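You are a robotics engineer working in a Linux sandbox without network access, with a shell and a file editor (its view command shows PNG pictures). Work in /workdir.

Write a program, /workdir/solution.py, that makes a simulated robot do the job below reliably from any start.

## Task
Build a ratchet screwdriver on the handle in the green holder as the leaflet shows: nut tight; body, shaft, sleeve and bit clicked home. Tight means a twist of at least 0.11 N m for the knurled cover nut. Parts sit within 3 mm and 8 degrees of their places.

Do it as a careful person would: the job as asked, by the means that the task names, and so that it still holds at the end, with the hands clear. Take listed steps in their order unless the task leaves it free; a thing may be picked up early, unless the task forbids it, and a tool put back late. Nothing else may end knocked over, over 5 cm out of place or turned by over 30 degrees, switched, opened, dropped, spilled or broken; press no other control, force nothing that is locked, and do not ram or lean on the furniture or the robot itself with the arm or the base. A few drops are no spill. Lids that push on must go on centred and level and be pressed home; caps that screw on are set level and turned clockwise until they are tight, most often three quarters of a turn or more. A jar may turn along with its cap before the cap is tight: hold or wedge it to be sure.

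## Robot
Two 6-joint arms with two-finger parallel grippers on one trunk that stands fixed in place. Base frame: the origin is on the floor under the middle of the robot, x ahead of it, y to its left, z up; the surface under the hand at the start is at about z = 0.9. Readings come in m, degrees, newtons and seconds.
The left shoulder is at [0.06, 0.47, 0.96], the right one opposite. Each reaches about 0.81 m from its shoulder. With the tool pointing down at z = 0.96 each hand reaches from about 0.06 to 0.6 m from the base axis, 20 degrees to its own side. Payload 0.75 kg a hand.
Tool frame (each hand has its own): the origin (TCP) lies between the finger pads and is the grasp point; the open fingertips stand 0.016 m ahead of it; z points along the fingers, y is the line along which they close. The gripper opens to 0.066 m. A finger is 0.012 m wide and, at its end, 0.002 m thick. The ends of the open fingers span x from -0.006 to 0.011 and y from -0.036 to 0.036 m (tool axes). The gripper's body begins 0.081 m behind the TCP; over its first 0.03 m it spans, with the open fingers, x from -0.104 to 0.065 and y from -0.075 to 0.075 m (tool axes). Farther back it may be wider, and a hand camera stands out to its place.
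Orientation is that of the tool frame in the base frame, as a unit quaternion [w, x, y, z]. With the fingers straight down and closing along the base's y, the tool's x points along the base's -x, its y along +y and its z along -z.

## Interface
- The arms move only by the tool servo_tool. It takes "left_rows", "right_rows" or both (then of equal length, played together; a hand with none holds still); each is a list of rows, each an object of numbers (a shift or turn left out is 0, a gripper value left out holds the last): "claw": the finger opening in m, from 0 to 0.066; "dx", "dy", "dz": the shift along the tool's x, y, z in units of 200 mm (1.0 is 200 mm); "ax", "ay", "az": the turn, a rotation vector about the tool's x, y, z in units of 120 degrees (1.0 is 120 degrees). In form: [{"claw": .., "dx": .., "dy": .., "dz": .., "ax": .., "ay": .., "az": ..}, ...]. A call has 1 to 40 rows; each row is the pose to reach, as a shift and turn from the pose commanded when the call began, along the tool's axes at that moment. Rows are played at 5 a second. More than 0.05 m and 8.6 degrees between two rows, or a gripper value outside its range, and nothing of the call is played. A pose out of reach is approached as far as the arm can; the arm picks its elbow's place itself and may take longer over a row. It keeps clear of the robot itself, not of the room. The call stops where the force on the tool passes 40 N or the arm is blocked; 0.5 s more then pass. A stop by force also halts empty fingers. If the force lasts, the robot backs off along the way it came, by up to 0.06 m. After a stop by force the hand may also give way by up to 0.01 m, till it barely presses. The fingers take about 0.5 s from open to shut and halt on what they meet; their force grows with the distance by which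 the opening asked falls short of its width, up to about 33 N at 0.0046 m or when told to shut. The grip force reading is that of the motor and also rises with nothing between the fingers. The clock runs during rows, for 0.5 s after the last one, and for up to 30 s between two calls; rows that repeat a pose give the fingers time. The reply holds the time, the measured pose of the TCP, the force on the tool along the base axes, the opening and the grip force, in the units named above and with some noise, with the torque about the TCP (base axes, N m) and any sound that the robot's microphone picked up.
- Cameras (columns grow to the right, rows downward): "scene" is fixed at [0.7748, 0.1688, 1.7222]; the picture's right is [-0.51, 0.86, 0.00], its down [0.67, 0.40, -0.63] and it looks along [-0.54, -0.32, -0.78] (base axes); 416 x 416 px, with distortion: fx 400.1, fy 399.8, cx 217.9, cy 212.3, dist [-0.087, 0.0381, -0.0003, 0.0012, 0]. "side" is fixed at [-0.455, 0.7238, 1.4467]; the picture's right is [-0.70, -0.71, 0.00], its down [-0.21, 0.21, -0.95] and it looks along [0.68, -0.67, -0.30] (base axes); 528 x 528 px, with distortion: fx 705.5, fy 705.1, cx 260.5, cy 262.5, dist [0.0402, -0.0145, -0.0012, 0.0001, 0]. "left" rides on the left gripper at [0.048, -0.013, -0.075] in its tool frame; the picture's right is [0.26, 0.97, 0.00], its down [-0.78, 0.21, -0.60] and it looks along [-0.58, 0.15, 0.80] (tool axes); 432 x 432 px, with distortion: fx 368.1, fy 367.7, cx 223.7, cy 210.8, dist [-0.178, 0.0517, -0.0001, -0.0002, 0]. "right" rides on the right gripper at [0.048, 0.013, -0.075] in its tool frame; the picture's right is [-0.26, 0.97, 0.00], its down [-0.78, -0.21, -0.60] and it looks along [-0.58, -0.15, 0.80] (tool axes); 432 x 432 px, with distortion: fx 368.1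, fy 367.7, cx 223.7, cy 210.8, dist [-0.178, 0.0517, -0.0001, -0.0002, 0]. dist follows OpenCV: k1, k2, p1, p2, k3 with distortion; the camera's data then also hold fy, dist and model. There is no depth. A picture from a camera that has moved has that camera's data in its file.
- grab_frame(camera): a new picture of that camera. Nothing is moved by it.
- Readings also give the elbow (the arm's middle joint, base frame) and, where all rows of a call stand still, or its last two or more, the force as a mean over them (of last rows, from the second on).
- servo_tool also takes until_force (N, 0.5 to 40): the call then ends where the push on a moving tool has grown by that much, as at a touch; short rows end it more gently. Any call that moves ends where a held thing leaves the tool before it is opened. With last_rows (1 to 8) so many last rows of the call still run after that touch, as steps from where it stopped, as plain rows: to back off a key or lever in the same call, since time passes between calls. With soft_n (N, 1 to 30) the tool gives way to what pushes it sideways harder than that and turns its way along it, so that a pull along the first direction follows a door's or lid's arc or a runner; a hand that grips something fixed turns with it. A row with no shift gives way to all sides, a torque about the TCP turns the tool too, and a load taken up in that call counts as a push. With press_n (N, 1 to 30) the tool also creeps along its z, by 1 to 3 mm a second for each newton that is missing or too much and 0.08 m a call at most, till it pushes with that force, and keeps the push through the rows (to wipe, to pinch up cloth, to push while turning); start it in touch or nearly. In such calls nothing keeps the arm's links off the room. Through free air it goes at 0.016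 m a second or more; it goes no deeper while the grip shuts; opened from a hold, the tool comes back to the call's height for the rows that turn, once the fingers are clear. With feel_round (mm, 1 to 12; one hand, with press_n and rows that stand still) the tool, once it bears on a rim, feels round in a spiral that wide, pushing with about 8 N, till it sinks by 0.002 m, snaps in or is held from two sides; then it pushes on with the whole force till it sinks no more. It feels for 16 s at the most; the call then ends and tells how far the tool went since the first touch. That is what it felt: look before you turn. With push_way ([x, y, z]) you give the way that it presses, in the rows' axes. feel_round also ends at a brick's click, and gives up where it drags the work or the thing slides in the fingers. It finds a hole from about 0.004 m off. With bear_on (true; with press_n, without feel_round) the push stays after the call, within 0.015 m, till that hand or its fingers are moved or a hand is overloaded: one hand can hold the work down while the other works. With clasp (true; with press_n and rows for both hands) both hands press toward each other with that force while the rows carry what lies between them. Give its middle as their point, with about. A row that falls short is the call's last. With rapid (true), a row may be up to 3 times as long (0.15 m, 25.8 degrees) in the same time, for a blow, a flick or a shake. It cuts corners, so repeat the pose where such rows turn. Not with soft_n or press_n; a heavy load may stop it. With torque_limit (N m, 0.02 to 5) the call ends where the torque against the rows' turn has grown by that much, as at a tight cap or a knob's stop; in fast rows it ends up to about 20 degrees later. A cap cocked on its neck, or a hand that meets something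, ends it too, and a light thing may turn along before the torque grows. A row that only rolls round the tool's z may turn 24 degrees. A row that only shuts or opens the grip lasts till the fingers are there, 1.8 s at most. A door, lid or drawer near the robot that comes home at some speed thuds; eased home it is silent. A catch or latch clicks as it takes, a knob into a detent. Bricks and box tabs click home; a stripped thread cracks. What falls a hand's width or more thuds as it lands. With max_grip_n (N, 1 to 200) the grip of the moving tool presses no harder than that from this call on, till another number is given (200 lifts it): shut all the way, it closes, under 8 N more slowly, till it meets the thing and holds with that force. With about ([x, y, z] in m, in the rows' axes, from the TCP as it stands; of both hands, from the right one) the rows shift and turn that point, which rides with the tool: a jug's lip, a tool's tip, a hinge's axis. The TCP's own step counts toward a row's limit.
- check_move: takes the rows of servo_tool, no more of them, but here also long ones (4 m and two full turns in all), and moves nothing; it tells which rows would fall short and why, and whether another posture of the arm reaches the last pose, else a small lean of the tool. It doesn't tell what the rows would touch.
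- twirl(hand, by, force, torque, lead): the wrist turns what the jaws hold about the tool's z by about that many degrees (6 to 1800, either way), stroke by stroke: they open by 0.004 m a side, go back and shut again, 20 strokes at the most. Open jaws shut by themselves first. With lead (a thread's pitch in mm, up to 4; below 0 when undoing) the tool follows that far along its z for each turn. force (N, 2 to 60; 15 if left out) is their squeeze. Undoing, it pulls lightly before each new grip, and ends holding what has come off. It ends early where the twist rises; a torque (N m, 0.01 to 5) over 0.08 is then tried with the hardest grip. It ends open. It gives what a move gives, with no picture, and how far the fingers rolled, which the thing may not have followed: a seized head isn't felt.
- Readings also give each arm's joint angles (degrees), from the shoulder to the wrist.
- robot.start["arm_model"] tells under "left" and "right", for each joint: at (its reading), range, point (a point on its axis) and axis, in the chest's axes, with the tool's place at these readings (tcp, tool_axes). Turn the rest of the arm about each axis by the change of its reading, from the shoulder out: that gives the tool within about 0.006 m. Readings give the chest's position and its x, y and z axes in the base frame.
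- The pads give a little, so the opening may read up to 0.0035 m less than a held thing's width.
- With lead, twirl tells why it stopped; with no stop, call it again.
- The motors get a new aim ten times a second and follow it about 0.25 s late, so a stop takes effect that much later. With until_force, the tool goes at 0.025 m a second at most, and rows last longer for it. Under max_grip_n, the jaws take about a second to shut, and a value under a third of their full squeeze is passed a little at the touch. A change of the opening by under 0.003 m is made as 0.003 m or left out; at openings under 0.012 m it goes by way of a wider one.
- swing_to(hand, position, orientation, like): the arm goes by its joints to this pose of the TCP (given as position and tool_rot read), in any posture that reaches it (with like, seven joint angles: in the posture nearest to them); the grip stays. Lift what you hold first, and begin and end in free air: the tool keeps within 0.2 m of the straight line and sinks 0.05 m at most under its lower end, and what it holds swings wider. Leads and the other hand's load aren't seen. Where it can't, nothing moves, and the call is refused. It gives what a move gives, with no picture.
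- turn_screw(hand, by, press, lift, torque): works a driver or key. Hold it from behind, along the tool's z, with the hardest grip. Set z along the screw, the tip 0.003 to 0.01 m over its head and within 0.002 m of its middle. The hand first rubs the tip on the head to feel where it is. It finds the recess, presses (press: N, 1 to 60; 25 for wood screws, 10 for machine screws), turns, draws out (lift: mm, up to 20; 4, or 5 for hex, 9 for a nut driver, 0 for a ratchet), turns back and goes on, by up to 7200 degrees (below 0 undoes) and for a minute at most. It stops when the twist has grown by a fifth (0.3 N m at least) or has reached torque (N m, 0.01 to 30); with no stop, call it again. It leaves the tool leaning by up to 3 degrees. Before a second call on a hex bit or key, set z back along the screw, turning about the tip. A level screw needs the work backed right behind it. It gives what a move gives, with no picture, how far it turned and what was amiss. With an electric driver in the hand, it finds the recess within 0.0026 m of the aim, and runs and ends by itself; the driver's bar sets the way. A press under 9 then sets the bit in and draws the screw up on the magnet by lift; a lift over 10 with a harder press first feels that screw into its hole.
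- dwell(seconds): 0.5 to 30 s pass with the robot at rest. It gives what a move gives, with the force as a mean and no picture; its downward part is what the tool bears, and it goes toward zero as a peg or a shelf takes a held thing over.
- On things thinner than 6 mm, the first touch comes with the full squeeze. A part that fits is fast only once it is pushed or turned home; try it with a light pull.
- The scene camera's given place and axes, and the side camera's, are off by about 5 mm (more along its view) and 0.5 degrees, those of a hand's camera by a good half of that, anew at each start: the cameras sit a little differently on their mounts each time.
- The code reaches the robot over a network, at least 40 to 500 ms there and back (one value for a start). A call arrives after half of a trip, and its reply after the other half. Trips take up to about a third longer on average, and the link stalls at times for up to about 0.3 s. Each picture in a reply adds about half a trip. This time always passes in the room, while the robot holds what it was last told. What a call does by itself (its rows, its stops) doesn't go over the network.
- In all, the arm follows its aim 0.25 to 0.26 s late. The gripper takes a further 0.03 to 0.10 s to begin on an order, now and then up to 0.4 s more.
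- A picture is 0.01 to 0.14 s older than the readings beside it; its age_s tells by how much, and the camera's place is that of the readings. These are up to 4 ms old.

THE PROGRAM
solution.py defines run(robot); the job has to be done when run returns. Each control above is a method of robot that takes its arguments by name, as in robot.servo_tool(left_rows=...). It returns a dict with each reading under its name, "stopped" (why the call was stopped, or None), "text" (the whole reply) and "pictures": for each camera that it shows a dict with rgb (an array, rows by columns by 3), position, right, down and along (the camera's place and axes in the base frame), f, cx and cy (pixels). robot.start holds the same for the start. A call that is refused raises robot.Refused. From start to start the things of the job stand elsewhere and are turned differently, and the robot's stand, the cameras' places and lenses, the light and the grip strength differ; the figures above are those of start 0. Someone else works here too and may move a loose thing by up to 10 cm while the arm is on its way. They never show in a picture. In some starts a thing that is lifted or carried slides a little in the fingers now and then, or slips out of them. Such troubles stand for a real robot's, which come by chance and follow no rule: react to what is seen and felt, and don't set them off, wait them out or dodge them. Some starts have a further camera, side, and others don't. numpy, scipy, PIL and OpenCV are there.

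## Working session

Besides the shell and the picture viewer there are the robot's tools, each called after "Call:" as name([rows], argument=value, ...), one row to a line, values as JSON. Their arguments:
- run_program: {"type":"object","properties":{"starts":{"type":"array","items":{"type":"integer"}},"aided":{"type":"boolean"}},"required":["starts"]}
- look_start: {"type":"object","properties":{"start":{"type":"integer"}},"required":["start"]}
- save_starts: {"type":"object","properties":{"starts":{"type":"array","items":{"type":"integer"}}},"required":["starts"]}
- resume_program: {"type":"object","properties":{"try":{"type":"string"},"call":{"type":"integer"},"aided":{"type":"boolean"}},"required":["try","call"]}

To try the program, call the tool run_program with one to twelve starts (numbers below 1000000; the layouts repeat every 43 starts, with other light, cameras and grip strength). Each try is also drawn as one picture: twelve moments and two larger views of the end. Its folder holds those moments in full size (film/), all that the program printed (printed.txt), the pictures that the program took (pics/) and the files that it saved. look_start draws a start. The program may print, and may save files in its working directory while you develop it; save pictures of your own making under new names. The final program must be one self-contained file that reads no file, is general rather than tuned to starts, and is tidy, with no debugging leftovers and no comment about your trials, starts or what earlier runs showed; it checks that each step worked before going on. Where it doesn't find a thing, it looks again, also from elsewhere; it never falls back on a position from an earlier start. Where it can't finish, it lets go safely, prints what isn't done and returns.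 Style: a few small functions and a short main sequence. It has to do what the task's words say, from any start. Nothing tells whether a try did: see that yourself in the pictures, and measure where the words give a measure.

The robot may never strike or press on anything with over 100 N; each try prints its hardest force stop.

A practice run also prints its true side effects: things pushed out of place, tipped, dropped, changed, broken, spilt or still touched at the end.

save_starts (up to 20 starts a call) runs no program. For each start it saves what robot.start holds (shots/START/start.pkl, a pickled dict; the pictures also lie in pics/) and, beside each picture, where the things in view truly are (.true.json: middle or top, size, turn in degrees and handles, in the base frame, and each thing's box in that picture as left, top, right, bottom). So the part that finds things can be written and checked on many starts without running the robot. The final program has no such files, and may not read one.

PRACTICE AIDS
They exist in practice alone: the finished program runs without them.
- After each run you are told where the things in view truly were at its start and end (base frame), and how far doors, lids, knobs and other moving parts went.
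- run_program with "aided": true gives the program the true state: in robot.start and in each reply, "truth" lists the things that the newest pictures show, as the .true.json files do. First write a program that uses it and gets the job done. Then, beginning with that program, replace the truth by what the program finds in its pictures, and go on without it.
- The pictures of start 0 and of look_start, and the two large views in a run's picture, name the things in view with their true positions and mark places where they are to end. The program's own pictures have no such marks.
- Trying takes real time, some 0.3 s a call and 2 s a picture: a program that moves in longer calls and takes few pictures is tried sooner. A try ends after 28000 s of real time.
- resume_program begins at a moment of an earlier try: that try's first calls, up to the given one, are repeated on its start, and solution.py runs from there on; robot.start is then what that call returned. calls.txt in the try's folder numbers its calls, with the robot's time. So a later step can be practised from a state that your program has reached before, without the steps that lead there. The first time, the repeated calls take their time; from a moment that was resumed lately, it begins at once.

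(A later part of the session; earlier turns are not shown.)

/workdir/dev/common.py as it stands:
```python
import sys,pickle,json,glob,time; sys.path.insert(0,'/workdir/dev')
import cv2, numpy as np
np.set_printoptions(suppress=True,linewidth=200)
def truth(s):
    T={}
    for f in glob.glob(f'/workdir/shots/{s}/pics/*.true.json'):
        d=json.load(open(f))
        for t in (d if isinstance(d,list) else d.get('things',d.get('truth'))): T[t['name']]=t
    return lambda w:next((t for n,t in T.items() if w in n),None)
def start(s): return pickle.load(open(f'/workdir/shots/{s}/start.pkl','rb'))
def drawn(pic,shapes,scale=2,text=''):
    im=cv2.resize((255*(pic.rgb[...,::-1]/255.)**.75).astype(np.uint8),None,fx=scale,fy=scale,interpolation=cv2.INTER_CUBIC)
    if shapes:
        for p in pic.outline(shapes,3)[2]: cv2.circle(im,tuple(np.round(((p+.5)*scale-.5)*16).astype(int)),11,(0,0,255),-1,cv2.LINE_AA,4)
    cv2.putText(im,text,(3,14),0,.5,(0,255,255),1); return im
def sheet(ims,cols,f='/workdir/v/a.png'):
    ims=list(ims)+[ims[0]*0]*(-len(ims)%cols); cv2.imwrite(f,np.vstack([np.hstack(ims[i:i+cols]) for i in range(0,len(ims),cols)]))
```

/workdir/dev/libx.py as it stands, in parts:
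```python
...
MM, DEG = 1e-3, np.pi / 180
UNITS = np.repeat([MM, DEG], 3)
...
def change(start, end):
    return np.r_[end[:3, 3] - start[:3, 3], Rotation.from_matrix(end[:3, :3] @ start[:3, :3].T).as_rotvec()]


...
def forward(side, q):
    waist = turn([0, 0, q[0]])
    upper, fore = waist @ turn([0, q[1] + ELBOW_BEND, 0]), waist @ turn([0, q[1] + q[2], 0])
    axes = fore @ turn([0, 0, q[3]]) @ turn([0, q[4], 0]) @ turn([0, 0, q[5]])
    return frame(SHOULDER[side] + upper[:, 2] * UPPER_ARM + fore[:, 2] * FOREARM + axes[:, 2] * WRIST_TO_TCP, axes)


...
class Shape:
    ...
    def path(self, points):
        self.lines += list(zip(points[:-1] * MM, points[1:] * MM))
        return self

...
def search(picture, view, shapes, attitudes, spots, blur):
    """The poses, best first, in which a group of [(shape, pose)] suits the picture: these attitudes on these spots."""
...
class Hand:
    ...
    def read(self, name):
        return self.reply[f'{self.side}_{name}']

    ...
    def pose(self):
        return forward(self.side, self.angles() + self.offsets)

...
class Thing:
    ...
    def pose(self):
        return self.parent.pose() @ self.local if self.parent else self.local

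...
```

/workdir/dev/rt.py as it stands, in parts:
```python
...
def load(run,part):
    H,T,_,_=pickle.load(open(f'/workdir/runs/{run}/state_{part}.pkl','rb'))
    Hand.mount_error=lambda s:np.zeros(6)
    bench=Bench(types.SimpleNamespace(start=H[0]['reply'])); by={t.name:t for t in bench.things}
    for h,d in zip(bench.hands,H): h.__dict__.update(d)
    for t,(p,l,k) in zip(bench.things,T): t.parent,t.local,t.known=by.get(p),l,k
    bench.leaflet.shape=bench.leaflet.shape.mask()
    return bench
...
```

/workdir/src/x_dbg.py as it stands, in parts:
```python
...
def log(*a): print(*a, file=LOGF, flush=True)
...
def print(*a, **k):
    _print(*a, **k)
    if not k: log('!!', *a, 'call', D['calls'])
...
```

Call:
run_program(starts=[0,12,15,17,19,20,21,22,23,24], aided=true)

```text
start 0: the program ran to its end; ended at 2177 s after 962 calls; force stops 0; side effects: none; picture: runs/037_start0/film.png
truly, at the start (base frame, m): small bronze bush middle [0.365, 0.202, 0.931], turned -90.0 degrees; steel pawl middle [0.365, 0.157, 0.929], turned -90.0 degrees; steel pawl middle [0.365, 0.112, 0.929], turned -90.0 degrees; ratchet gear middle [0.425, 0.132, 0.932], turned -90.0 degrees; fluted selector collar middle [0.425, 0.034, 0.932], turned -90.0 degrees; rod magnet middle [0.365, 0.067, 0.928], turned -90.0 degrees; ratchet body middle [0.425, 0.192, 0.927], turned -90.0 degrees; knurled cover nut middle [0.425, -0.024, 0.934], turned -90.0 degrees; screwdriver shaft middle [0.425, 0.082, 0.95], turned -90.0 degrees; bit holder sleeve middle [0.365, 0.022, 0.94], turned -90.0 degrees; new cross-head bit middle [0.426, -0.101, 0.903], turned 69.0 degrees; deep nineteen millimetre socket middle [0.374, -0.581, 0.938], turned -99.0 degrees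; beige parts board middle [0.395, 0.092, 0.912], turned -90.0 degrees; deep twenty-four millimetre socket middle [0.449, -0.581, 0.938], turned -79.0 degrees; short twelve millimetre socket middle [0.313, -0.639, 0.919], turned -96.0 degrees; short twenty-two millimetre socket middle [0.385, -0.638, 0.919], turned -98.0 degrees
truly, at the end (base frame, m): small bronze bush middle [0.373, -0.17, 1.025], turned -156.0 degrees; steel pawl middle [0.373, -0.16, 1.033], turned 89.0 degrees; steel pawl middle [0.373, -0.18, 1.033], turned 89.0 degrees; ratchet gear middle [0.373, -0.17, 1.038], turned -104.0 degrees; fluted selector collar middle [0.373, -0.17, 1.026], turned -93.0 degrees; rod magnet middle [0.373, -0.17, 1.113], turned -144.0 degrees; ratchet body middle [0.373, -0.17, 1.017], turned -91.0 degrees; knurled cover nut middle [0.373, -0.17, 1.042], turned -107.0 degrees; screwdriver shaft middle [0.373, -0.17, 1.078], turned -104.0 degrees; bit holder sleeve middle [0.373, -0.17, 1.118], turned -100.0 degrees; new cross-head bit middle [0.373, -0.17, 1.132], turned 75.0 degrees; deep nineteen millimetre socket middle [0.374, -0.581, 0.938], turned -99.0 degrees; short twelve millimetre socket middle [0.313, -0.639, 0.919], turned -96.0 degrees; deep twenty-four millimetre socket middle [0.449, -0.581, 0.938], turned -79.0 degrees; short twenty-two millimetre socket middle [0.385, -0.638, 0.919], turned -98.0 degrees; deep seventeen millimetre socket middle [0.452, -0.639, 0.938], turned -78.0 degrees
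test drop
test drop
the bush is not where it was
the arm is held back
test drop
test drop
the bit is not where it was

start 12: the program ran to its end; ended at 2364 s after 1004 calls; force stops 0; side effects: none; picture: runs/037_start12/film.png
truly, at the start (base frame, m): small bronze bush middle [0.407, 0.189, 0.931], turned -102.0 degrees; steel pawl middle [0.398, 0.145, 0.929], turned -102.0 degrees; steel pawl middle [0.388, 0.101, 0.929], turned -102.0 degrees; ratchet gear middle [0.451, 0.108, 0.932], turned -102.0 degrees; fluted selector collar middle [0.43, 0.012, 0.932], turned -102.0 degrees; rod magnet middle [0.379, 0.057, 0.928], turned -102.0 degrees; ratchet body middle [0.464, 0.167, 0.927], turned -102.0 degrees; knurled cover nut middle [0.418, -0.044, 0.934], turned -102.0 degrees; screwdriver shaft middle [0.44, 0.059, 0.95], turned -102.0 degrees; bit holder sleeve middle [0.369, 0.013, 0.94], turned -102.0 degrees; new cross-head bit middle [0.346, -0.105, 0.903], turned -152.0 degrees; bare screwdriver handle middle [0.423, -0.22, 0.962], turned -90.0 degrees; beige parts board middle [0.413, 0.075, 0.912], turned -102.0 degrees
truly, at the end (base frame, m): small bronze bush middle [0.423, -0.22, 1.025], turned 106.0 degrees; steel pawl middle [0.423, -0.21, 1.033], turned 90.0 degrees; steel pawl middle [0.423, -0.23, 1.033], turned 90.0 degrees; ratchet gear middle [0.423, -0.22, 1.038], turned -150.0 degrees; fluted selector collar middle [0.423, -0.22, 1.026], turned -105.0 degrees; rod magnet middle [0.423, -0.22, 1.113], turned -56.0 degrees; ratchet body middle [0.423, -0.22, 1.017], turned -90.0 degrees; knurled cover nut middle [0.423, -0.22, 1.042], turned -137.0 degrees; screwdriver shaft middle [0.423,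 -0.22, 1.078], turned -90.0 degrees; bit holder sleeve middle [0.423, -0.22, 1.118], turned -152.0 degrees; new cross-head bit middle [0.423, -0.22, 1.132], turned 88.0 degrees; deep nineteen millimetre socket middle [0.424, -0.631, 0.938], turned -99.0 degrees; bare screwdriver handle middle [0.423, -0.22, 0.962], turned -90.0 degrees; short twelve millimetre socket middle [0.363, -0.689, 0.919], turned -96.0 degrees; deep twenty-four millimetre socket middle [0.499, -0.631, 0.938], turned -79.0 degrees; short twenty-two millimetre socket middle [0.435, -0.688, 0.919], turned -98.0 degrees
test drop
test drop
test drop
the magnet is not where it was
the way is blocked

start 15: the program ran to its end; ended at 1996 s after 913 calls; force stops 0; side effects: none; picture: runs/037_start15/film.png
truly, at the start (base frame, m): small bronze bush middle [0.376, 0.145, 0.931], turned -80.0 degrees; steel pawl middle [0.384, 0.1, 0.929], turned -80.0 degrees; steel pawl middle [0.392, 0.056, 0.929], turned -80.0 degrees; ratchet gear middle [0.448, 0.087, 0.932], turned -80.0 degrees; fluted selector collar middle [0.465, -0.01, 0.932], turned -80.0 degrees; rod magnet middle [0.4, 0.012, 0.928], turned -80.0 degrees; ratchet body middle [0.437, 0.146, 0.927], turned -80.0 degrees; knurled cover nut middle [0.476, -0.067, 0.934], turned -80.0 degrees; screwdriver shaft middle [0.457, 0.037, 0.95], turned -80.0 degrees; bit holder sleeve middle [0.409, -0.032, 0.94], turned -80.0 degrees; new cross-head bit middle [0.504, -0.166, 0.903], turned -87.0 degrees; bare screwdriver handle middle [0.423, -0.22, 0.962], turned -90.0 degrees; beige parts board middle [0.425, 0.042, 0.912], turned -80.0 degrees; screwdriver leaflet middle [0.631, -0.277, 1.033], turned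 -89.0 degrees
truly, at the end (base frame, m): small bronze bush middle [0.423, -0.22, 1.025], turned -152.0 degrees; steel pawl middle [0.423, -0.21, 1.033], turned 89.0 degrees; steel pawl middle [0.423, -0.23, 1.033], turned -91.0 degrees; ratchet gear middle [0.423, -0.22, 1.038], turned -151.0 degrees; fluted selector collar middle [0.423, -0.22, 1.026], turned -89.0 degrees; rod magnet middle [0.423, -0.22, 1.113], turned -124.0 degrees; ratchet body middle [0.423, -0.22, 1.017], turned -91.0 degrees; knurled cover nut middle [0.423, -0.22, 1.042], turned -136.0 degrees; screwdriver shaft middle [0.423, -0.22, 1.078], turned -91.0 degrees; bit holder sleeve middle [0.423, -0.22, 1.118], turned -84.0 degrees; new cross-head bit middle [0.423, -0.22, 1.132], turned 92.0 degrees; deep nineteen millimetre socket middle [0.424, -0.631, 0.938], turned -99.0 degrees; bare screwdriver handle middle [0.423, -0.22, 0.962], turned -90.0 degrees; short twelve millimetre socket middle [0.363, -0.689, 0.919], turned -96.0 degrees; deep twenty-four millimetre socket middle [0.499, -0.631, 0.938], turned -79.0 degrees; short twenty-two millimetre socket middle [0.435, -0.688, 0.919], turned -98.0 degrees
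the bit is not where it was
test drop
test drop
test drop
test drop

start 17: the program ran to its end; ended at 4497 s after 1460 calls; force stops 0; side effects: none; picture: runs/037_start17/film.png
truly, at the start (base frame, m): small bronze bush middle [0.366, 0.242, 0.931], turned -100.0 degrees; steel pawl middle [0.358, 0.198, 0.929], turned -100.0 degrees; steel pawl middle [0.35, 0.153, 0.929], turned -100.0 degrees; ratchet gear middle [0.413, 0.162, 0.932], turned -100.0 degrees; fluted selector collar middle [0.396, 0.066, 0.932], turned -100.0 degrees; rod magnet middle [0.342, 0.109, 0.928], turned -100.0 degrees; ratchet body middle [0.424, 0.221, 0.927], turned -100.0 degrees; knurled cover nut middle [0.385, 0.009, 0.934], turned -100.0 degrees; screwdriver shaft middle [0.404, 0.113, 0.95], turned -100.0 degrees; bit holder sleeve middle [0.335, 0.065, 0.94], turned -100.0 degrees; new cross-head bit middle [0.261, -0.003, 0.903], turned -83.0 degrees; deep nineteen millimetre socket middle [0.374, -0.581, 0.938], turned -99.0 degrees; beige parts board middle [0.376, 0.128, 0.912], turned -100.0 degrees; deep twenty-four millimetre socket middle [0.449, -0.581, 0.938], turned -79.0 degrees; short twelve millimetre socket middle [0.313, -0.639, 0.919], turned -96.0 degrees; short twenty-two millimetre socket middle [0.385, -0.638, 0.919], turned -98.0 degrees
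truly, at the end (base frame, m): small bronze bush middle [0.373, -0.17, 1.025], turned 140.0 degrees; steel pawl middle [0.373, -0.16, 1.033], turned 86.0 degrees; steel pawl middle [0.372, -0.18, 1.033], turned 88.0 degrees; ratchet gear middle [0.373, -0.17, 1.038], turned 31.0 degrees; fluted selector collar middle [0.373, -0.17, 1.026], turned -94.0 degrees; rod magnet middle [0.373, -0.17, 1.113], turned -110.0 degrees; ratchet body middle [0.373, -0.17, 1.017], turned -92.0 degrees; knurled cover nut middle [0.373, -0.17, 1.042], turned -123.0 degrees; screwdriver shaft middle [0.373, -0.17, 1.078], turned 31.0 degrees; bit holder sleeve middle [0.373, -0.17, 1.118], turned -151.0 degrees; new cross-head bit middle [0.219, -0.003, 0.049], turned 162.0 degrees; deep nineteen millimetre socket middle [0.374, -0.581, 0.938], turned -99.0 degrees; short twelve millimetre socket middle [0.313, -0.639, 0.919], turned -96.0 degrees; deep twenty-four millimetre socket middle [0.449, -0.581, 0.938], turned -79.0 degrees; short twenty-two millimetre socket middle [0.385, -0.638, 0.919], turned -98.0 degrees; deep seventeen millimetre socket middle [0.452, -0.639, 0.938], turned -78.0 degrees
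test drop
the pawl 2 is not where it was
the pawl 2 is not to be seen
the pawl 2 is not to be seen
test drop
the gear is not to be seen
the shaft is not where it was
test drop
test drop
the arm is held back
the bit is not to be seen
the bit is not to be seen
the bit is not to be seen
the bit is not where it was
the bit is not where it was
the bit is not to be seen
Not done: bit

start 19: the program ran to its end; ended at 1508 s after 611 calls; force stops 0; side effects: none; picture: runs/037_start19/film.png
truly, at the start (base frame, m): small bronze bush middle [0.384, 0.183, 0.931], turned -90.0 degrees; steel pawl middle [0.383, 0.138, 0.929], turned -90.0 degrees; steel pawl middle [0.383, 0.093, 0.929], turned -90.0 degrees; ratchet gear middle [0.443, 0.113, 0.932], turned -90.0 degrees; fluted selector collar middle [0.443, 0.015, 0.932], turned -90.0 degrees; rod magnet middle [0.383, 0.048, 0.928], turned -90.0 degrees; ratchet body middle [0.444, 0.173, 0.927], turned -90.0 degrees; knurled cover nut middle [0.443, -0.043, 0.934], turned -90.0 degrees; screwdriver shaft middle [0.443, 0.063, 0.95], turned -90.0 degrees; bit holder sleeve middle [0.383, 0.003, 0.94], turned -90.0 degrees; new cross-head bit middle [0.318, -0.09, 0.903], turned 108.0 degrees; bare screwdriver handle middle [0.423, -0.22, 0.962], turned -90.0 degrees; beige parts board middle [0.413, 0.073, 0.912], turned -90.0 degrees; screwdriver leaflet middle [0.573, -0.324, 1.033], turned -96.0 degrees
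truly, at the end (base frame, m): small bronze bush middle [0.423, -0.22, 1.025], turned -108.0 degrees; steel pawl middle [0.423, -0.211, 1.033], turned 85.0 degrees; steel pawl middle [0.422, -0.23, 1.033], turned 86.0 degrees; ratchet gear middle [0.423, -0.22, 1.038], turned 110.0 degrees; fluted selector collar middle [0.423, -0.22, 1.026], turned -94.0 degrees; rod magnet middle [0.383, 0.048, 0.928], turned -90.0 degrees; ratchet body middle [0.423, -0.22, 1.017], turned -94.0 degrees; knurled cover nut middle [0.423, -0.22, 1.042], turned -109.0 degrees; screwdriver shaft middle [0.443, 0.063, 0.95], turned -90.0 degrees; bit holder sleeve middle [0.383, 0.003, 0.94], turned -90.0 degrees; new cross-head bit middle [0.318, -0.09, 0.903], turned 108.0 degrees; deep nineteen millimetre socket middle [0.424, -0.631, 0.938], turned -99.0 degrees; bare screwdriver handle middle [0.423, -0.22, 0.962], turned -94.0 degrees; short twelve millimetre socket middle [0.363, -0.689, 0.919], turned -96.0 degrees; screwdriver leaflet middle [0.573, -0.324, 1.033], turned -96.0 degrees; deep twenty-four millimetre socket middle [0.499, -0.631, 0.938], turned -79.0 degrees
test drop
test drop
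the shaft is not where it was
the shaft is not where it was
the shaft is not where it was
the shaft is not where it was
the shaft is not where it was
the shaft is not where it was
the shaft is not where it was
the shaft is not where it was
Not done: shaft, magnet, sleeve, bit

start 20: the program ran to its end; ended at 2503 s after 902 calls; force stops 0; side effects: rs sleeve on the floor; picture: runs/037_start20/film.png
truly, at the start (base frame, m): small bronze bush middle [0.408, 0.12, 0.931], turned -87.0 degrees; steel pawl middle [0.411, 0.075, 0.929], turned -87.0 degrees; steel pawl middle [0.413, 0.03, 0.929], turned -87.0 degrees; ratchet gear middle [0.472, 0.053, 0.932], turned -87.0 degrees; fluted selector collar middle [0.477, -0.045, 0.932], turned -87.0 degrees; rod magnet middle [0.415, -0.015, 0.928], turned -87.0 degrees; ratchet body middle [0.469, 0.113, 0.927], turned -87.0 degrees; knurled cover nut middle [0.48, -0.103, 0.934], turned -87.0 degrees; screwdriver shaft middle [0.474, 0.003, 0.95], turned -87.0 degrees; bit holder sleeve middle [0.417, -0.06, 0.94], turned -87.0 degrees; new cross-head bit middle [0.341, -0.15, 0.903], turned 124.0 degrees; bare screwdriver handle middle [0.423, -0.27, 0.962], turned -90.0 degrees; beige parts board middle [0.444, 0.012, 0.912], turned -87.0 degrees
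truly, at the end (base frame, m): small bronze bush middle [0.423, -0.27, 1.025], turned -151.0 degrees; steel pawl middle [0.423, -0.26, 1.033], turned 88.0 degrees; steel pawl middle [0.422, -0.28, 1.033], turned -92.0 degrees; ratchet gear middle [0.423, -0.27, 1.038], turned -152.0 degrees; fluted selector collar middle [0.423, -0.27, 1.026], turned -93.0 degrees; rod magnet middle [0.423, -0.27, 1.113], turned -129.0 degrees; ratchet body middle [0.423, -0.27, 1.017], turned -92.0 degrees; knurled cover nut middle [0.423, -0.27, 1.042], turned -91.0 degrees; screwdriver shaft middle [0.423, -0.27, 1.078], turned -92.0 degrees; bit holder sleeve middle [-0.343, -0.472, 0.008], turned 156.0 degrees; new cross-head bit middle [0.341, -0.15, 0.903], turned 124.0 degrees; bare screwdriver handle middle [0.423, -0.27, 0.962], turned -92.0 degrees; screwdriver leaflet middle [0.578, -0.388, 1.033], turned -94.0 degrees; deep nineteen millimetre socket middle [0.424, -0.681, 0.938], turned -99.0 degrees; short twelve millimetre socket middle [0.363, -0.739, 0.919], turned -96.0 degrees; deep twenty-four millimetre socket middle [0.499, -0.681, 0.938], turned -79.0 degrees
test drop
test drop
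test drop
test drop
the sleeve is not to be seen
the sleeve is not to be seen
the sleeve is not where it was
the sleeve is not where it was
the arm is held back
the sleeve is not where it was
the sleeve is not where it was
Not done: sleeve, bit
the arm is held back
the arm is held back
the arm is held back

start 21: the program ran to its end; ended at 1934 s after 858 calls; force stops 0; side effects: none; picture: runs/037_start21/film.png
truly, at the start (base frame, m): small bronze bush middle [0.366, 0.201, 0.931], turned -93.0 degrees; steel pawl middle [0.364, 0.156, 0.929], turned -93.0 degrees; steel pawl middle [0.362, 0.111, 0.929], turned -93.0 degrees; ratchet gear middle [0.423, 0.128, 0.932], turned -93.0 degrees; fluted selector collar middle [0.418, 0.031, 0.932], turned -93.0 degrees; rod magnet middle [0.36, 0.066, 0.928], turned -93.0 degrees; ratchet body middle [0.426, 0.188, 0.927], turned -93.0 degrees; knurled cover nut middle [0.416, -0.027, 0.934], turned -93.0 degrees; screwdriver shaft middle [0.421, 0.078, 0.95], turned -93.0 degrees; bit holder sleeve middle [0.358, 0.021, 0.94], turned -93.0 degrees; new cross-head bit middle [0.279, -0.034, 0.903], turned 37.0 degrees; bare screwdriver handle middle [0.373, -0.17, 0.962], turned -90.0 degrees; beige parts board middle [0.391, 0.09, 0.912], turned -93.0 degrees; screwdriver leaflet middle [0.59, -0.2, 1.033], turned -90.0 degrees
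truly, at the end (base frame, m): small bronze bush middle [0.373, -0.17, 1.025], turned -124.0 degrees; steel pawl middle [0.373, -0.16, 1.033], turned 89.0 degrees; steel pawl middle [0.373, -0.18, 1.033], turned 89.0 degrees; ratchet gear middle [0.373, -0.17, 1.038], turned 91.0 degrees; fluted selector collar middle [0.373, -0.17, 1.026], turned -94.0 degrees; rod magnet middle [0.373, -0.17, 1.113], turned -124.0 degrees; ratchet body middle [0.373, -0.17, 1.017], turned -91.0 degrees; knurled cover nut middle [0.373, -0.17, 1.042], turned -91.0 degrees; screwdriver shaft middle [0.373, -0.17, 1.078], turned -89.0 degrees; bit holder sleeve middle [0.373, -0.17, 1.118], turned -90.0 degrees; new cross-head bit middle [0.373, -0.17, 1.132], turned -33.0 degrees; deep nineteen millimetre socket middle [0.374, -0.581, 0.938], turned -99.0 degrees; short twelve millimetre socket middle [0.313, -0.639, 0.919], turned -96.0 degrees; deep twenty-four millimetre socket middle [0.449, -0.581, 0.938], turned -79.0 degrees; short twenty-two millimetre socket middle [0.385, -0.638, 0.919], turned -98.0 degrees; deep seventeen millimetre socket middle [0.452, -0.639, 0.938], turned -78.0 degrees
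test drop
test drop
test drop
test drop
the bit is not where it was

start 22: the program ran to its end; ended at 2099 s after 916 calls; force stops 0; side effects: none; picture: runs/037_start22/film.png
truly, at the start (base frame, m): small bronze bush middle [0.383, 0.157, 0.931], turned -81.0 degrees; steel pawl middle [0.39, 0.112, 0.929], turned -81.0 degrees; steel pawl middle [0.396, 0.068, 0.929], turned -81.0 degrees; ratchet gear middle [0.453, 0.097, 0.932], turned -81.0 degrees; fluted selector collar middle [0.468, 0.0, 0.932], turned -81.0 degrees; rod magnet middle [0.403, 0.023, 0.928], turned -81.0 degrees; ratchet body middle [0.443, 0.156, 0.927], turned -81.0 degrees; knurled cover nut middle [0.477, -0.057, 0.934], turned -81.0 degrees; screwdriver shaft middle [0.46, 0.047, 0.95], turned -81.0 degrees; bit holder sleeve middle [0.41, -0.021, 0.94], turned -81.0 degrees; new cross-head bit middle [0.35, -0.148, 0.903], turned -127.0 degrees; bare screwdriver handle middle [0.423, -0.22, 0.962], turned -90.0 degrees; beige parts board middle [0.429, 0.053, 0.912], turned -81.0 degrees; screwdriver leaflet middle [0.64, -0.25, 1.033], turned -90.0 degrees
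truly, at the end (base frame, m): small bronze bush middle [0.423, -0.22, 1.025], turned -151.0 degrees; steel pawl middle [0.423, -0.21, 1.033], turned 90.0 degrees; steel pawl middle [0.423, -0.23, 1.033], turned -90.0 degrees; ratchet gear middle [0.423, -0.221, 1.038], turned -151.0 degrees; fluted selector collar middle [0.423, -0.22, 1.026], turned -82.0 degrees; rod magnet middle [0.423, -0.221, 1.113], turned -56.0 degrees; ratchet body middle [0.423, -0.22, 1.017], turned -90.0 degrees; knurled cover nut middle [0.423, -0.22, 1.042], turned -105.0 degrees; screwdriver shaft middle [0.423, -0.221, 1.078], turned -91.0 degrees; bit holder sleeve middle [0.423, -0.221, 1.118], turned -89.0 degrees; new cross-head bit middle [0.423, -0.22, 1.132], turned 90.0 degrees; deep nineteen millimetre socket middle [0.424, -0.631, 0.938], turned -99.0 degrees; bare screwdriver handle middle [0.423, -0.22, 0.962], turned -90.0 degrees; short twelve millimetre socket middle [0.363, -0.689, 0.919], turned -96.0 degrees; deep twenty-four millimetre socket middle [0.499, -0.631, 0.938], turned -79.0 degrees; short twenty-two millimetre socket middle [0.435, -0.688, 0.919], turned -98.0 degrees
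test drop
test drop
test drop
the bit is not where it was

start 23: the program ran to its end; ended at 2063 s after 875 calls; force stops 0; side effects: none; picture: runs/037_start23/film.png
truly, at the start (base frame, m): small bronze bush middle [0.393, 0.174, 0.931], turned -89.0 degrees; steel pawl middle [0.394, 0.129, 0.929], turned -89.0 degrees; steel pawl middle [0.394, 0.084, 0.929], turned -89.0 degrees; ratchet gear middle [0.454, 0.105, 0.932], turned -89.0 degrees; fluted selector collar middle [0.455, 0.007, 0.932], turned -89.0 degrees; ratchet body middle [0.453, 0.164, 0.927], turned -89.0 degrees; knurled cover nut middle [0.456, -0.051, 0.934], turned -89.0 degrees; screwdriver shaft middle [0.455, 0.055, 0.95], turned -89.0 degrees; bit holder sleeve middle [0.396, -0.006, 0.94], turned -89.0 degrees; new cross-head bit middle [0.309, -0.054, 0.903], turned 67.0 degrees; bare screwdriver handle middle [0.423, -0.22, 0.962], turned -90.0 degrees; beige parts board middle [0.424, 0.064, 0.912], turned -89.0 degrees; screwdriver leaflet middle [0.61, -0.269, 1.033], turned -89.0 degrees
truly, at the end (base frame, m): small bronze bush middle [0.423, -0.22, 1.025], turned -114.0 degrees; steel pawl middle [0.423, -0.21, 1.033], turned -91.0 degrees; steel pawl middle [0.423, -0.23, 1.033], turned 90.0 degrees; ratchet gear middle [0.423, -0.22, 1.038], turned -151.0 degrees; fluted selector collar middle [0.423, -0.22, 1.026], turned -96.0 degrees; rod magnet middle [0.49, -0.118, 0.903], turned 40.0 degrees; ratchet body middle [0.423, -0.22, 1.017], turned -91.0 degrees; knurled cover nut middle [0.423, -0.22, 1.042], turned -92.0 degrees; screwdriver shaft middle [0.423, -0.22, 1.078], turned -91.0 degrees; bit holder sleeve middle [0.423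, -0.22, 1.118], turned -87.0 degrees; new cross-head bit middle [0.422, -0.22, 1.131], turned 32.0 degrees; deep nineteen millimetre socket middle [0.424, -0.631, 0.938], turned -99.0 degrees; bare screwdriver handle middle [0.423, -0.22, 0.962], turned -92.0 degrees; short twelve millimetre socket middle [0.363, -0.689, 0.919], turned -96.0 degrees; deep twenty-four millimetre socket middle [0.499, -0.631, 0.938], turned -79.0 degrees; short twenty-two millimetre socket middle [0.435, -0.688, 0.919], turned -98.0 degrees
test drop
stopped in row 6 (right hand): the held thing left the tool; the commanded pose is now the measured one
test drop

start 24: the program ran to its end; ended at 3388 s after 1056 calls; force stops 0; side effects: rs nut on the floor; picture: runs/037_start24/film.png
truly, at the start (base frame, m): small bronze bush middle [0.318, 0.282, 0.931], turned -88.0 degrees; steel pawl middle [0.319, 0.237, 0.929], turned -88.0 degrees; steel pawl middle [0.321, 0.192, 0.929], turned -88.0 degrees; ratchet gear middle [0.38, 0.214, 0.932], turned -88.0 degrees; fluted selector collar middle [0.383, 0.116, 0.932], turned -88.0 degrees; rod magnet middle [0.322, 0.147, 0.928], turned -88.0 degrees; ratchet body middle [0.378, 0.274, 0.927], turned -88.0 degrees; knurled cover nut middle [0.385, 0.058, 0.934], turned -88.0 degrees; screwdriver shaft middle [0.382, 0.164, 0.95], turned -88.0 degrees; bit holder sleeve middle [0.324, 0.102, 0.94], turned -88.0 degrees; new cross-head bit middle [0.478, 0.152, 0.903], turned 17.0 degrees; deep nineteen millimetre socket middle [0.374, -0.481, 0.938], turned -99.0 degrees; short twelve millimetre socket middle [0.313, -0.539, 0.919], turned -96.0 degrees; short twenty-two millimetre socket middle [0.385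, -0.538, 0.919], turned -98.0 degrees; deep twenty-four millimetre socket middle [0.449, -0.481, 0.938], turned -79.0 degrees; short nineteen millimetre socket middle [0.313, -0.6, 0.919], turned -94.0 degrees
truly, at the end (base frame, m): small bronze bush middle [0.373, -0.07, 1.025], turned -148.0 degrees; steel pawl middle [0.373, -0.06, 1.033], turned 89.0 degrees; steel pawl middle [0.373, -0.08, 1.033], turned 91.0 degrees; ratchet gear middle [0.373, -0.07, 1.038], turned -89.0 degrees; fluted selector collar middle [0.373, -0.07, 1.026], turned -89.0 degrees; rod magnet middle [0.322, 0.147, 0.928], turned -88.0 degrees; ratchet body middle [0.373, -0.07, 1.017], turned -90.0 degrees; knurled cover nut middle [-1.394, 1.566, 0.019], turned 39.0 degrees; screwdriver shaft middle [0.381, 0.164, 0.95], turned -89.0 degrees; bit holder sleeve middle [0.324, 0.102, 0.94], turned -88.0 degrees; new cross-head bit middle [0.317, 0.063, 0.928], turned -51.0 degrees; deep nineteen millimetre socket middle [0.374, -0.481, 0.938], turned -99.0 degrees; short twelve millimetre socket middle [0.313, -0.539, 0.919], turned -96.0 degrees; short twenty-two millimetre socket middle [0.385, -0.538, 0.919], turned -98.0 degrees; deep twenty-four millimetre socket middle [0.449, -0.481, 0.938], turned -79.0 degrees; short nineteen millimetre socket middle [0.313, -0.6, 0.919], turned -94.0 degrees
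test drop
test drop
test drop
the nut is not to be seen
the nut is not to be seen
the nut is not to be seen
the hands find no way to take the nut to its place
the hands find no way to take the nut to its place
the nut is not to be seen
the hands find no way to take the nut to its place
Not done: nut, shaft, magnet, sleeve, bit
```

```bash
cd /workdir; f(){ cut -c1-${1:-170} | sed 's/ T \[/ [/; s/np.float64//g'; }; echo == 19; sed -n '/MOUNT shaft/,$p' runs/037_start19/log.txt | f | head -12; echo == 23; sed -n '/MOUNT magnet/,/DONE magnet/p' runs/037_start23/log.txt | f | tail -32; grep -h DROPPED runs/037_start{17,20,24}/log.txt
```

```text
== 19
MOUNT shaft call 515 clock 1178.1 real 1245
 plan shaft right cost 58 lean 35 35 w11 to gear up [0.427, -0.206, 1.041] [54, 44, 48, 5, 53, -9] [27, -2, 94, 23, 60, -42] 0s
   look 151 r d4.0 [1.9 7.4 2.8 0.2 0.5 -0.4] 0.74  shaft:0.62 [0.2 -0.4 0.0 0.6 -0.3 -0.0] [0.443, 0.063] y-90 t0 z0.913
   look 152 r d2.8 [0.0 0.0 0.0 0.0 0.0 0.0] 0.11/0.56  shaft:0.15 [0.0 0.0 0.0 0.0 0.0 0.0] [0.443, 0.063] y-90 t0 z0.913
!! the shaft is not where it was call 519
 recover [None, None] [25.9, 16.6]
MOUNT shaft call 522 clock 1194.1 real 1254
 find shaft
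   look 153 l d4.0 [0.6 1.2 -0.1 -0.2 -0.3 -0.6] 0.77 board:0.94 shaft:0.71 [-0.3 1.0 -0.0 -0.6 -0.1 -0.0] [0.443, 0.063] y-90 t0 z0.913
   look 154 l d0.5 [0.0 0.0 -0.0 -0.0 -0.0 -0.0] 0.77 board:0.93 shaft:0.71 [-0.0 0.0 -0.0 -0.0 0.0 -0.0] [0.443, 0.063] y-90 t0 z0.913
    among 71 71 71 70 71 71 [-0.0 0.0 -0.0 -0.0 0.0 -0.0] yaw 1
 found [0.444 0.078 0.913] [0.443, 0.063] y-90 t0 z0.913
== 23
MOUNT magnet call 653 clock 1608.3 real 1551
 plan magnet right cost 35 lean 25 25 w6 to shaft up [0.418, -0.219, 1.106] [56, 36, 62, 2, 57, -5] [36, 0, 80, -3, 76, 6] 1s
   look 190 r d4.0 [-1.3 0.5 -0.3 -0.0 0.0 -0.1] 0.74  magnet:0.81 [-0.1 -0.1 -0.0 -0.0 0.0 0.0] [0.395, 0.039] y-89 t0 z0.921
   look 191 r d0.7 [-0.2 0.1 0.6 -0.0 0.0 0.1] 0.66  magnet:0.84 [0.0 -0.0 -0.0 -0.0 -0.0 0.0] [0.395, 0.039] y-89 t0 z0.921
   look 192 r d0.7 [-0.2 -0.1 -0.4 -0.0 0.1 -0.0] 0.61  magnet:0.76 [0.0 0.1 -0.0 0.0 -0.0 0.0] [0.395, 0.039] y-89 t0 z0.921
  picked F[3.9, 7.4, 2.2] w4.8
DROPPED magnet row 1 of 23 [0.381 0.026 0.988]
!! test drop call 676
 recover ['magnet', None] [0.0, 65.6]
MOUNT magnet call 680 clock 1657.8 real 1574
 find magnet
   look 193 l d3.3 [-4.5 0.6 0.2 -0.0 -0.1 0.6] 0.75/0.75 board:0.92 magnet:0.34 [2.7 4.2 -0.0 -0.1 0.0 0.0] [0.393, 0.036] y-89 t0 z0.925
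   look 194 l d0.5 [-0.0 0.0 0.0 0.0 -0.0 0.0] 0.76/0.76 board:0.92 magnet:0.37 [-0.0 0.0 -0.0 0.0 -0.0 0.0] [0.393, 0.036] y-89 t0 z0.925
    among 37 [0.0 0.0 0.0 0.0 -0.0 -0.0] yaw 0
   look 195 l d0.7 [-0.1 0.2 0.1 0.0 -0.1 0.0] 0.82 board:0.91 magnet:0.78 [0.7 -5.5 0.0 0.0 0.0 -0.0] [0.393, 0.036] y-89 t0 z0.925
   look 196 l d0.5 [-0.0 -0.0 0.0 0.0 -0.0 0.0] 0.82 board:0.91 magnet:0.77 [0.0 -0.0 0.0 -0.0 0.0 0.0] [0.393, 0.036] y-89 t0 z0.925
    among 77 [0.0 -0.0 0.0 -0.0 0.0 0.0] yaw 1
 found [0.39  0.033 0.921] [0.393, 0.036] y-89 t0 z0.925
 plan magnet right cost 34 lean 20 20 w6 to shaft up [0.417, -0.218, 1.106] [56, 39, 56, 2, 66, -5] [36, 4, 74, -2, 83, 6] 0s
   look 197 r d1.6 [-0.1 0.3 0.2 -0.1 -0.1 0.1] 0.62/0.70  magnet:0.79 [-1.2 4.9 0.2 -0.1 -0.3 0.0] [0.393, 0.036] y-89 t0 z0.925
   look 198 r d0.8 [-0.0 -0.1 0.3 0.1 0.1 0.1] 0.68  magnet:0.78 [0.4 0.4 0.0 -0.0 0.1 -0.0] [0.393, 0.036] y-89 t0 z0.925
   look 199 r d0.6 [-0.1 -0.2 -0.1 -0.1 0.0 -0.1] 0.62  magnet:0.74 [0.4 0.6 0.0 -0.0 0.0 -0.0] [0.393, 0.036] y-89 t0 z0.925
  picked F[-0.2, 0.2, -0.4] w4.8
   look 200 r d4.0 [-0.0 1.9 0.5 -0.3 0.7 -0.1] 0.68 shaft:0.65 magnet:0.56 [-0.2 -0.0 -0.3 -0.1 -0.4 -0.1] [0.419, -0.22] y-120 t1 z1.138
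   look 201 r d0.9 [-0.1 -0.1 -0.2 -0.0 0.0 -0.0] 0.62 shaft:0.62 magnet:0.55 [0.0 -0.0 -0.1 -0.0 -0.1 -0.0] [0.419, -0.222] y-120 t1 z1.124
     enter [0.7 1.0 -3.5 -0.9 1.6 0.2] F[3.7, 2.6, 3.1] w4.8 4
     sink [0.3 0.3 2.5 0.8 -0.8 0.2] F[0.4, 0.8, 6.9] w4.8 3
   look 202 r d0.9 [-0.2 -0.4 0.1 -0.2 0.1 -0.0] 0.62 shaft:0.65 magnet:0.57 [-0.0 -0.0 -0.1 -0.0 -0.1 -0.0] [0.419, -0.222] y-120 t1 z1.115
  release [0.5 0.9 5.7 0.4 -0.8 0.2] F[0.4, 0.8, 6.9] w4.8
     < 714  heard: thud, thud, thud
   look 203 r d0.9 [0.2 0.3 0.2 0.2 -0.1 -0.0] 0.65/0.66  magnet:0.38 [-0.1 0.0 -1.9 0.0 -0.2 -0.0] [0.49, -0.118] y40 t90 z0.9
DONE magnet yaw -30 [0.49, -0.118] y40 t90 z0.9
DROPPED bush row 2 of 21 [0.361 0.222 0.992]
DROPPED gear row 7 of 21 [0.368 0.096 1.02 ]
DROPPED shaft row 8 of 14 [0.337 0.034 0.994]
DROPPED bit row 1 of 44 [ 0.227 -0.001  0.939]
DROPPED body row 8 of 15 [0.367 0.015 0.971]
DROPPED pawl 2 row 1 of 24 [0.407 0.003 0.995]
DROPPED nut row 8 of 20 [ 0.461 -0.158  1.087]
DROPPED sleeve row 7 of 22 [ 0.379 -0.122  1.108]
DROPPED body row 1 of 22 [0.37  0.271 0.984]
DROPPED pawl 2 row 2 of 32 [0.261 0.186 0.95 ]
DROPPED nut row 7 of 27 [0.265 0.056 1.074]
```

```bash
cd /workdir/dev; cat > wo.py <<'E'
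from rt import *
import glob,re,os
for d in sorted(glob.glob('/workdir/runs/03[467]_start*')):
    run=os.path.basename(d)
    if not os.path.exists(d+'/state_shaft.pkl'): continue
    b=load(run,'shaft'); L=open(d+'/log.txt').read()
    t=np.array(eval(re.search(r'DONE body.*T (\[.*?\])',L).group(1)))
    e=lambda h:np.array([change(forward(h.side,q),forward(h.side,q+o))/UNITS for q,o in h.memory])
    s=re.search(r'sight 1 .*\((\[.*?\])',L).group(1)
    print(run,'scene',((np.array(eval(s))[:2]-t)/MM).round(),'world',((b.holder.pose()[:2,3]-t)/MM).round(),'first',e(b.right)[0][:3].round(),'R',e(b.right).mean(0)[:3].round(),e(b.right).std(0)[:3].round(),'L',e(b.left).mean(0)[:3].round(),'elbow off',(np.array([o[2] for q,o in b.right.memory])/DEG).round().astype(int)[[0]],int(np.abs([o[2] for q,o in b.right.memory]).max()/DEG))
E
python wo.py
```

```text
034_start0 scene [-3. -4.] world [ 1. -7.] first [-3.  1. -0.] R [-2. -1.  1.] [1. 1. 1.] L [ 5. -6. -1.] elbow off [3] 4
034_start1 scene [ 13. -13.] world [ 3. -5.] first [ 5. -4. -0.] R [ 5. -5.  0.] [5. 4. 1.] L [9. 0. 0.] elbow off [0] 0
034_start10 scene [1. 6.] world [0. 9.] first [ 1. -0.  2.] R [2. 3. 0.] [2. 1. 2.] L [3. 3. 1.] elbow off [-3] 5
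034_start11 scene [ 7. -2.] world [ 7. -3.] first [0. 1. 2.] R [ 4. -1.  2.] [1. 1. 2.] L [ 8. -3.  0.] elbow off [1] 2
034_start12 scene [ 7. -8.] world [ 2. -4.] first [ 2. -2. -1.] R [ 1. -1. -0.] [1. 1. 0.] L [ 2.  1. -1.] elbow off [1] 2
034_start14 scene [1. 4.] world [0. 4.] first [ 1.  1. -0.] R [ 1.  4. -1.] [1. 1. 1.] L [-5. -1.  3.] elbow off [0] 2
034_start2 scene [-5. 14.] world [-2.  6.] first [-2.  5.  1.] R [-1.  2. -1.] [3. 3. 2.] L [ 3.  4. -5.] elbow off [-1] 4
034_start3 scene [8. 8.] world [4. 5.] first [3. 2. 0.] R [5. 2. 1.] [1. 1. 1.] L [4. 4. 1.] elbow off [-2] 3
034_start5 scene [1. 0.] world [-0. -1.] first [-0.  1. -2.] R [-0.  1.  1.] [1. 1. 1.] L [ 1. -3. -1.] elbow off [2] 2
034_start6 scene [ 7. 15.] world [3. 3.] first [ 2.  6. -1.] R [2. 5. 0.] [1. 1. 1.] L [ 2.  3. -2.] elbow off [0] 2
034_start8 scene [ 1. -4.] world [ 2. -3.] first [-1. -2.  1.] R [ 1. -3.  2.] [1. 1. 2.] L [ 3. -3. -1.] elbow off [1] 2
034_start9 scene [ 1. -2.] world [-1. -4.] first [0. 1. 0.] R [ 1. -2.  2.] [2. 1. 1.] L [ 5. -7.  1.] elbow off [1] 2
036_start11 scene [ 7. -2.] world [ 6. -2.] first [0. 0. 2.] R [ 3. -1.  2.] [1. 1. 2.] L [ 9. -2.  0.] elbow off [1] 1
036_start14 scene [1. 4.] world [-0.  3.] first [ 1.  1. -1.] R [ 0.  3. -1.] [1. 1. 1.] L [-5. -2.  2.] elbow off [0] 1
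036_start15 scene [  1. -13.] world [-5. -5.] first [ 3. -4. -3.] R [-0. -5. -4.] [2. 1. 2.] L [-5. -8.  2.] elbow off [0] 1
036_start16 scene [  79. -130.] world [-2. -3.] first [-0.  0. -2.] R [-4.  2. -1.] [3. 2. 2.] L [-10.  -7.   2.] elbow off [2] 4
036_start17 scene [-3. 13.] world [4. 3.] first [-4.  6.  1.] R [-2.  7.  4.] [4. 1. 2.] L [-7. -4.  3.] elbow off [2] 3
036_start18 scene [-5.  4.] world [-5.  2.] first [-0. -1. -1.] R [-2. -2. -3.] [2. 1. 1.] L [-3.  4.  1.] elbow off [-2] 5
036_start2 scene [-5. 14.] world [-2.  5.] first [-2.  5.  1.] R [-1.  2. -1.] [2. 3. 3.] L [ 4.  4. -4.] elbow off [-1] 4
036_start3 scene [8. 8.] world [4. 7.] first [3. 1. 1.] R [5. 3. 1.] [1. 1. 1.] L [4. 5. 1.] elbow off [-2] 4
036_start6 scene [ 7. 15.] world [4. 5.] first [ 2.  6. -1.] R [2. 6. 1.] [1. 1. 1.] L [ 1.  5. -1.] elbow off [0] 1
036_start8 scene [ 1. -4.] world [ 0. -0.] first [-0. -1.  1.] R [ 0. -2.  2.] [1. 1. 2.] L [ 2. -3. -1.] elbow off [1] 2
037_start0 scene [-3. -4.] world [ 2. -8.] first [-3.  1. -1.] R [-2. -3.  0.] [1. 1. 2.] L [ 4. -8. -1.] elbow off [3] 7
037_start12 scene [  7. -14.] world [ 4. -7.] first [ 2. -4. -1.] R [ 2. -5. -1.] [1. 0. 1.] L [ 2. -3.  0.] elbow off [1] 3
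037_start15 scene [  1. -13.] world [-2. -3.] first [ 3. -4. -3.] R [-0. -3. -4.] [2. 2. 2.] L [-5. -7.  2.] elbow off [0] 2
037_start17 scene [-3. 13.] world [5. 3.] first [-4.  6.  1.] R [-1.  8.  2.] [3. 2. 3.] L [-6. -3.  1.] elbow off [3] 3
037_start19 scene [13. 16.] world [ 4. 14.] first [ 5.  2. -0.] R [ 6.  4. -2.] [1. 3. 2.] L [-3. 13.  1.] elbow off [-4] 7
037_start20 scene [97. 18.] world [ -1. -12.] first [-1. -0. -2.] R [ 0. -5. -1.] [2. 2. 1.] L [ 8. -4. -1.] elbow off [2] 7
037_start21 scene [ 3. -3.] world [-1. -0.] first [ 2. -1. -2.] R [ 0. -1. -1.] [1. 1. 0.] L [ 3.  3. -0.] elbow off [0] 1
037_start22 scene [-10.  -8.] world [-4. -5.] first [-3. -1. -1.] R [-5. -2. -1.] [1. 1. 2.] L [-1.  3.  0.] elbow off [2] 5
037_start23 scene [-5. -8.] world [-6. -0.] first [-1. -4. -1.] R [-1. -4. -1.] [2. 1. 1.] L [ 2.  4. -3.] elbow off [0] 0
```

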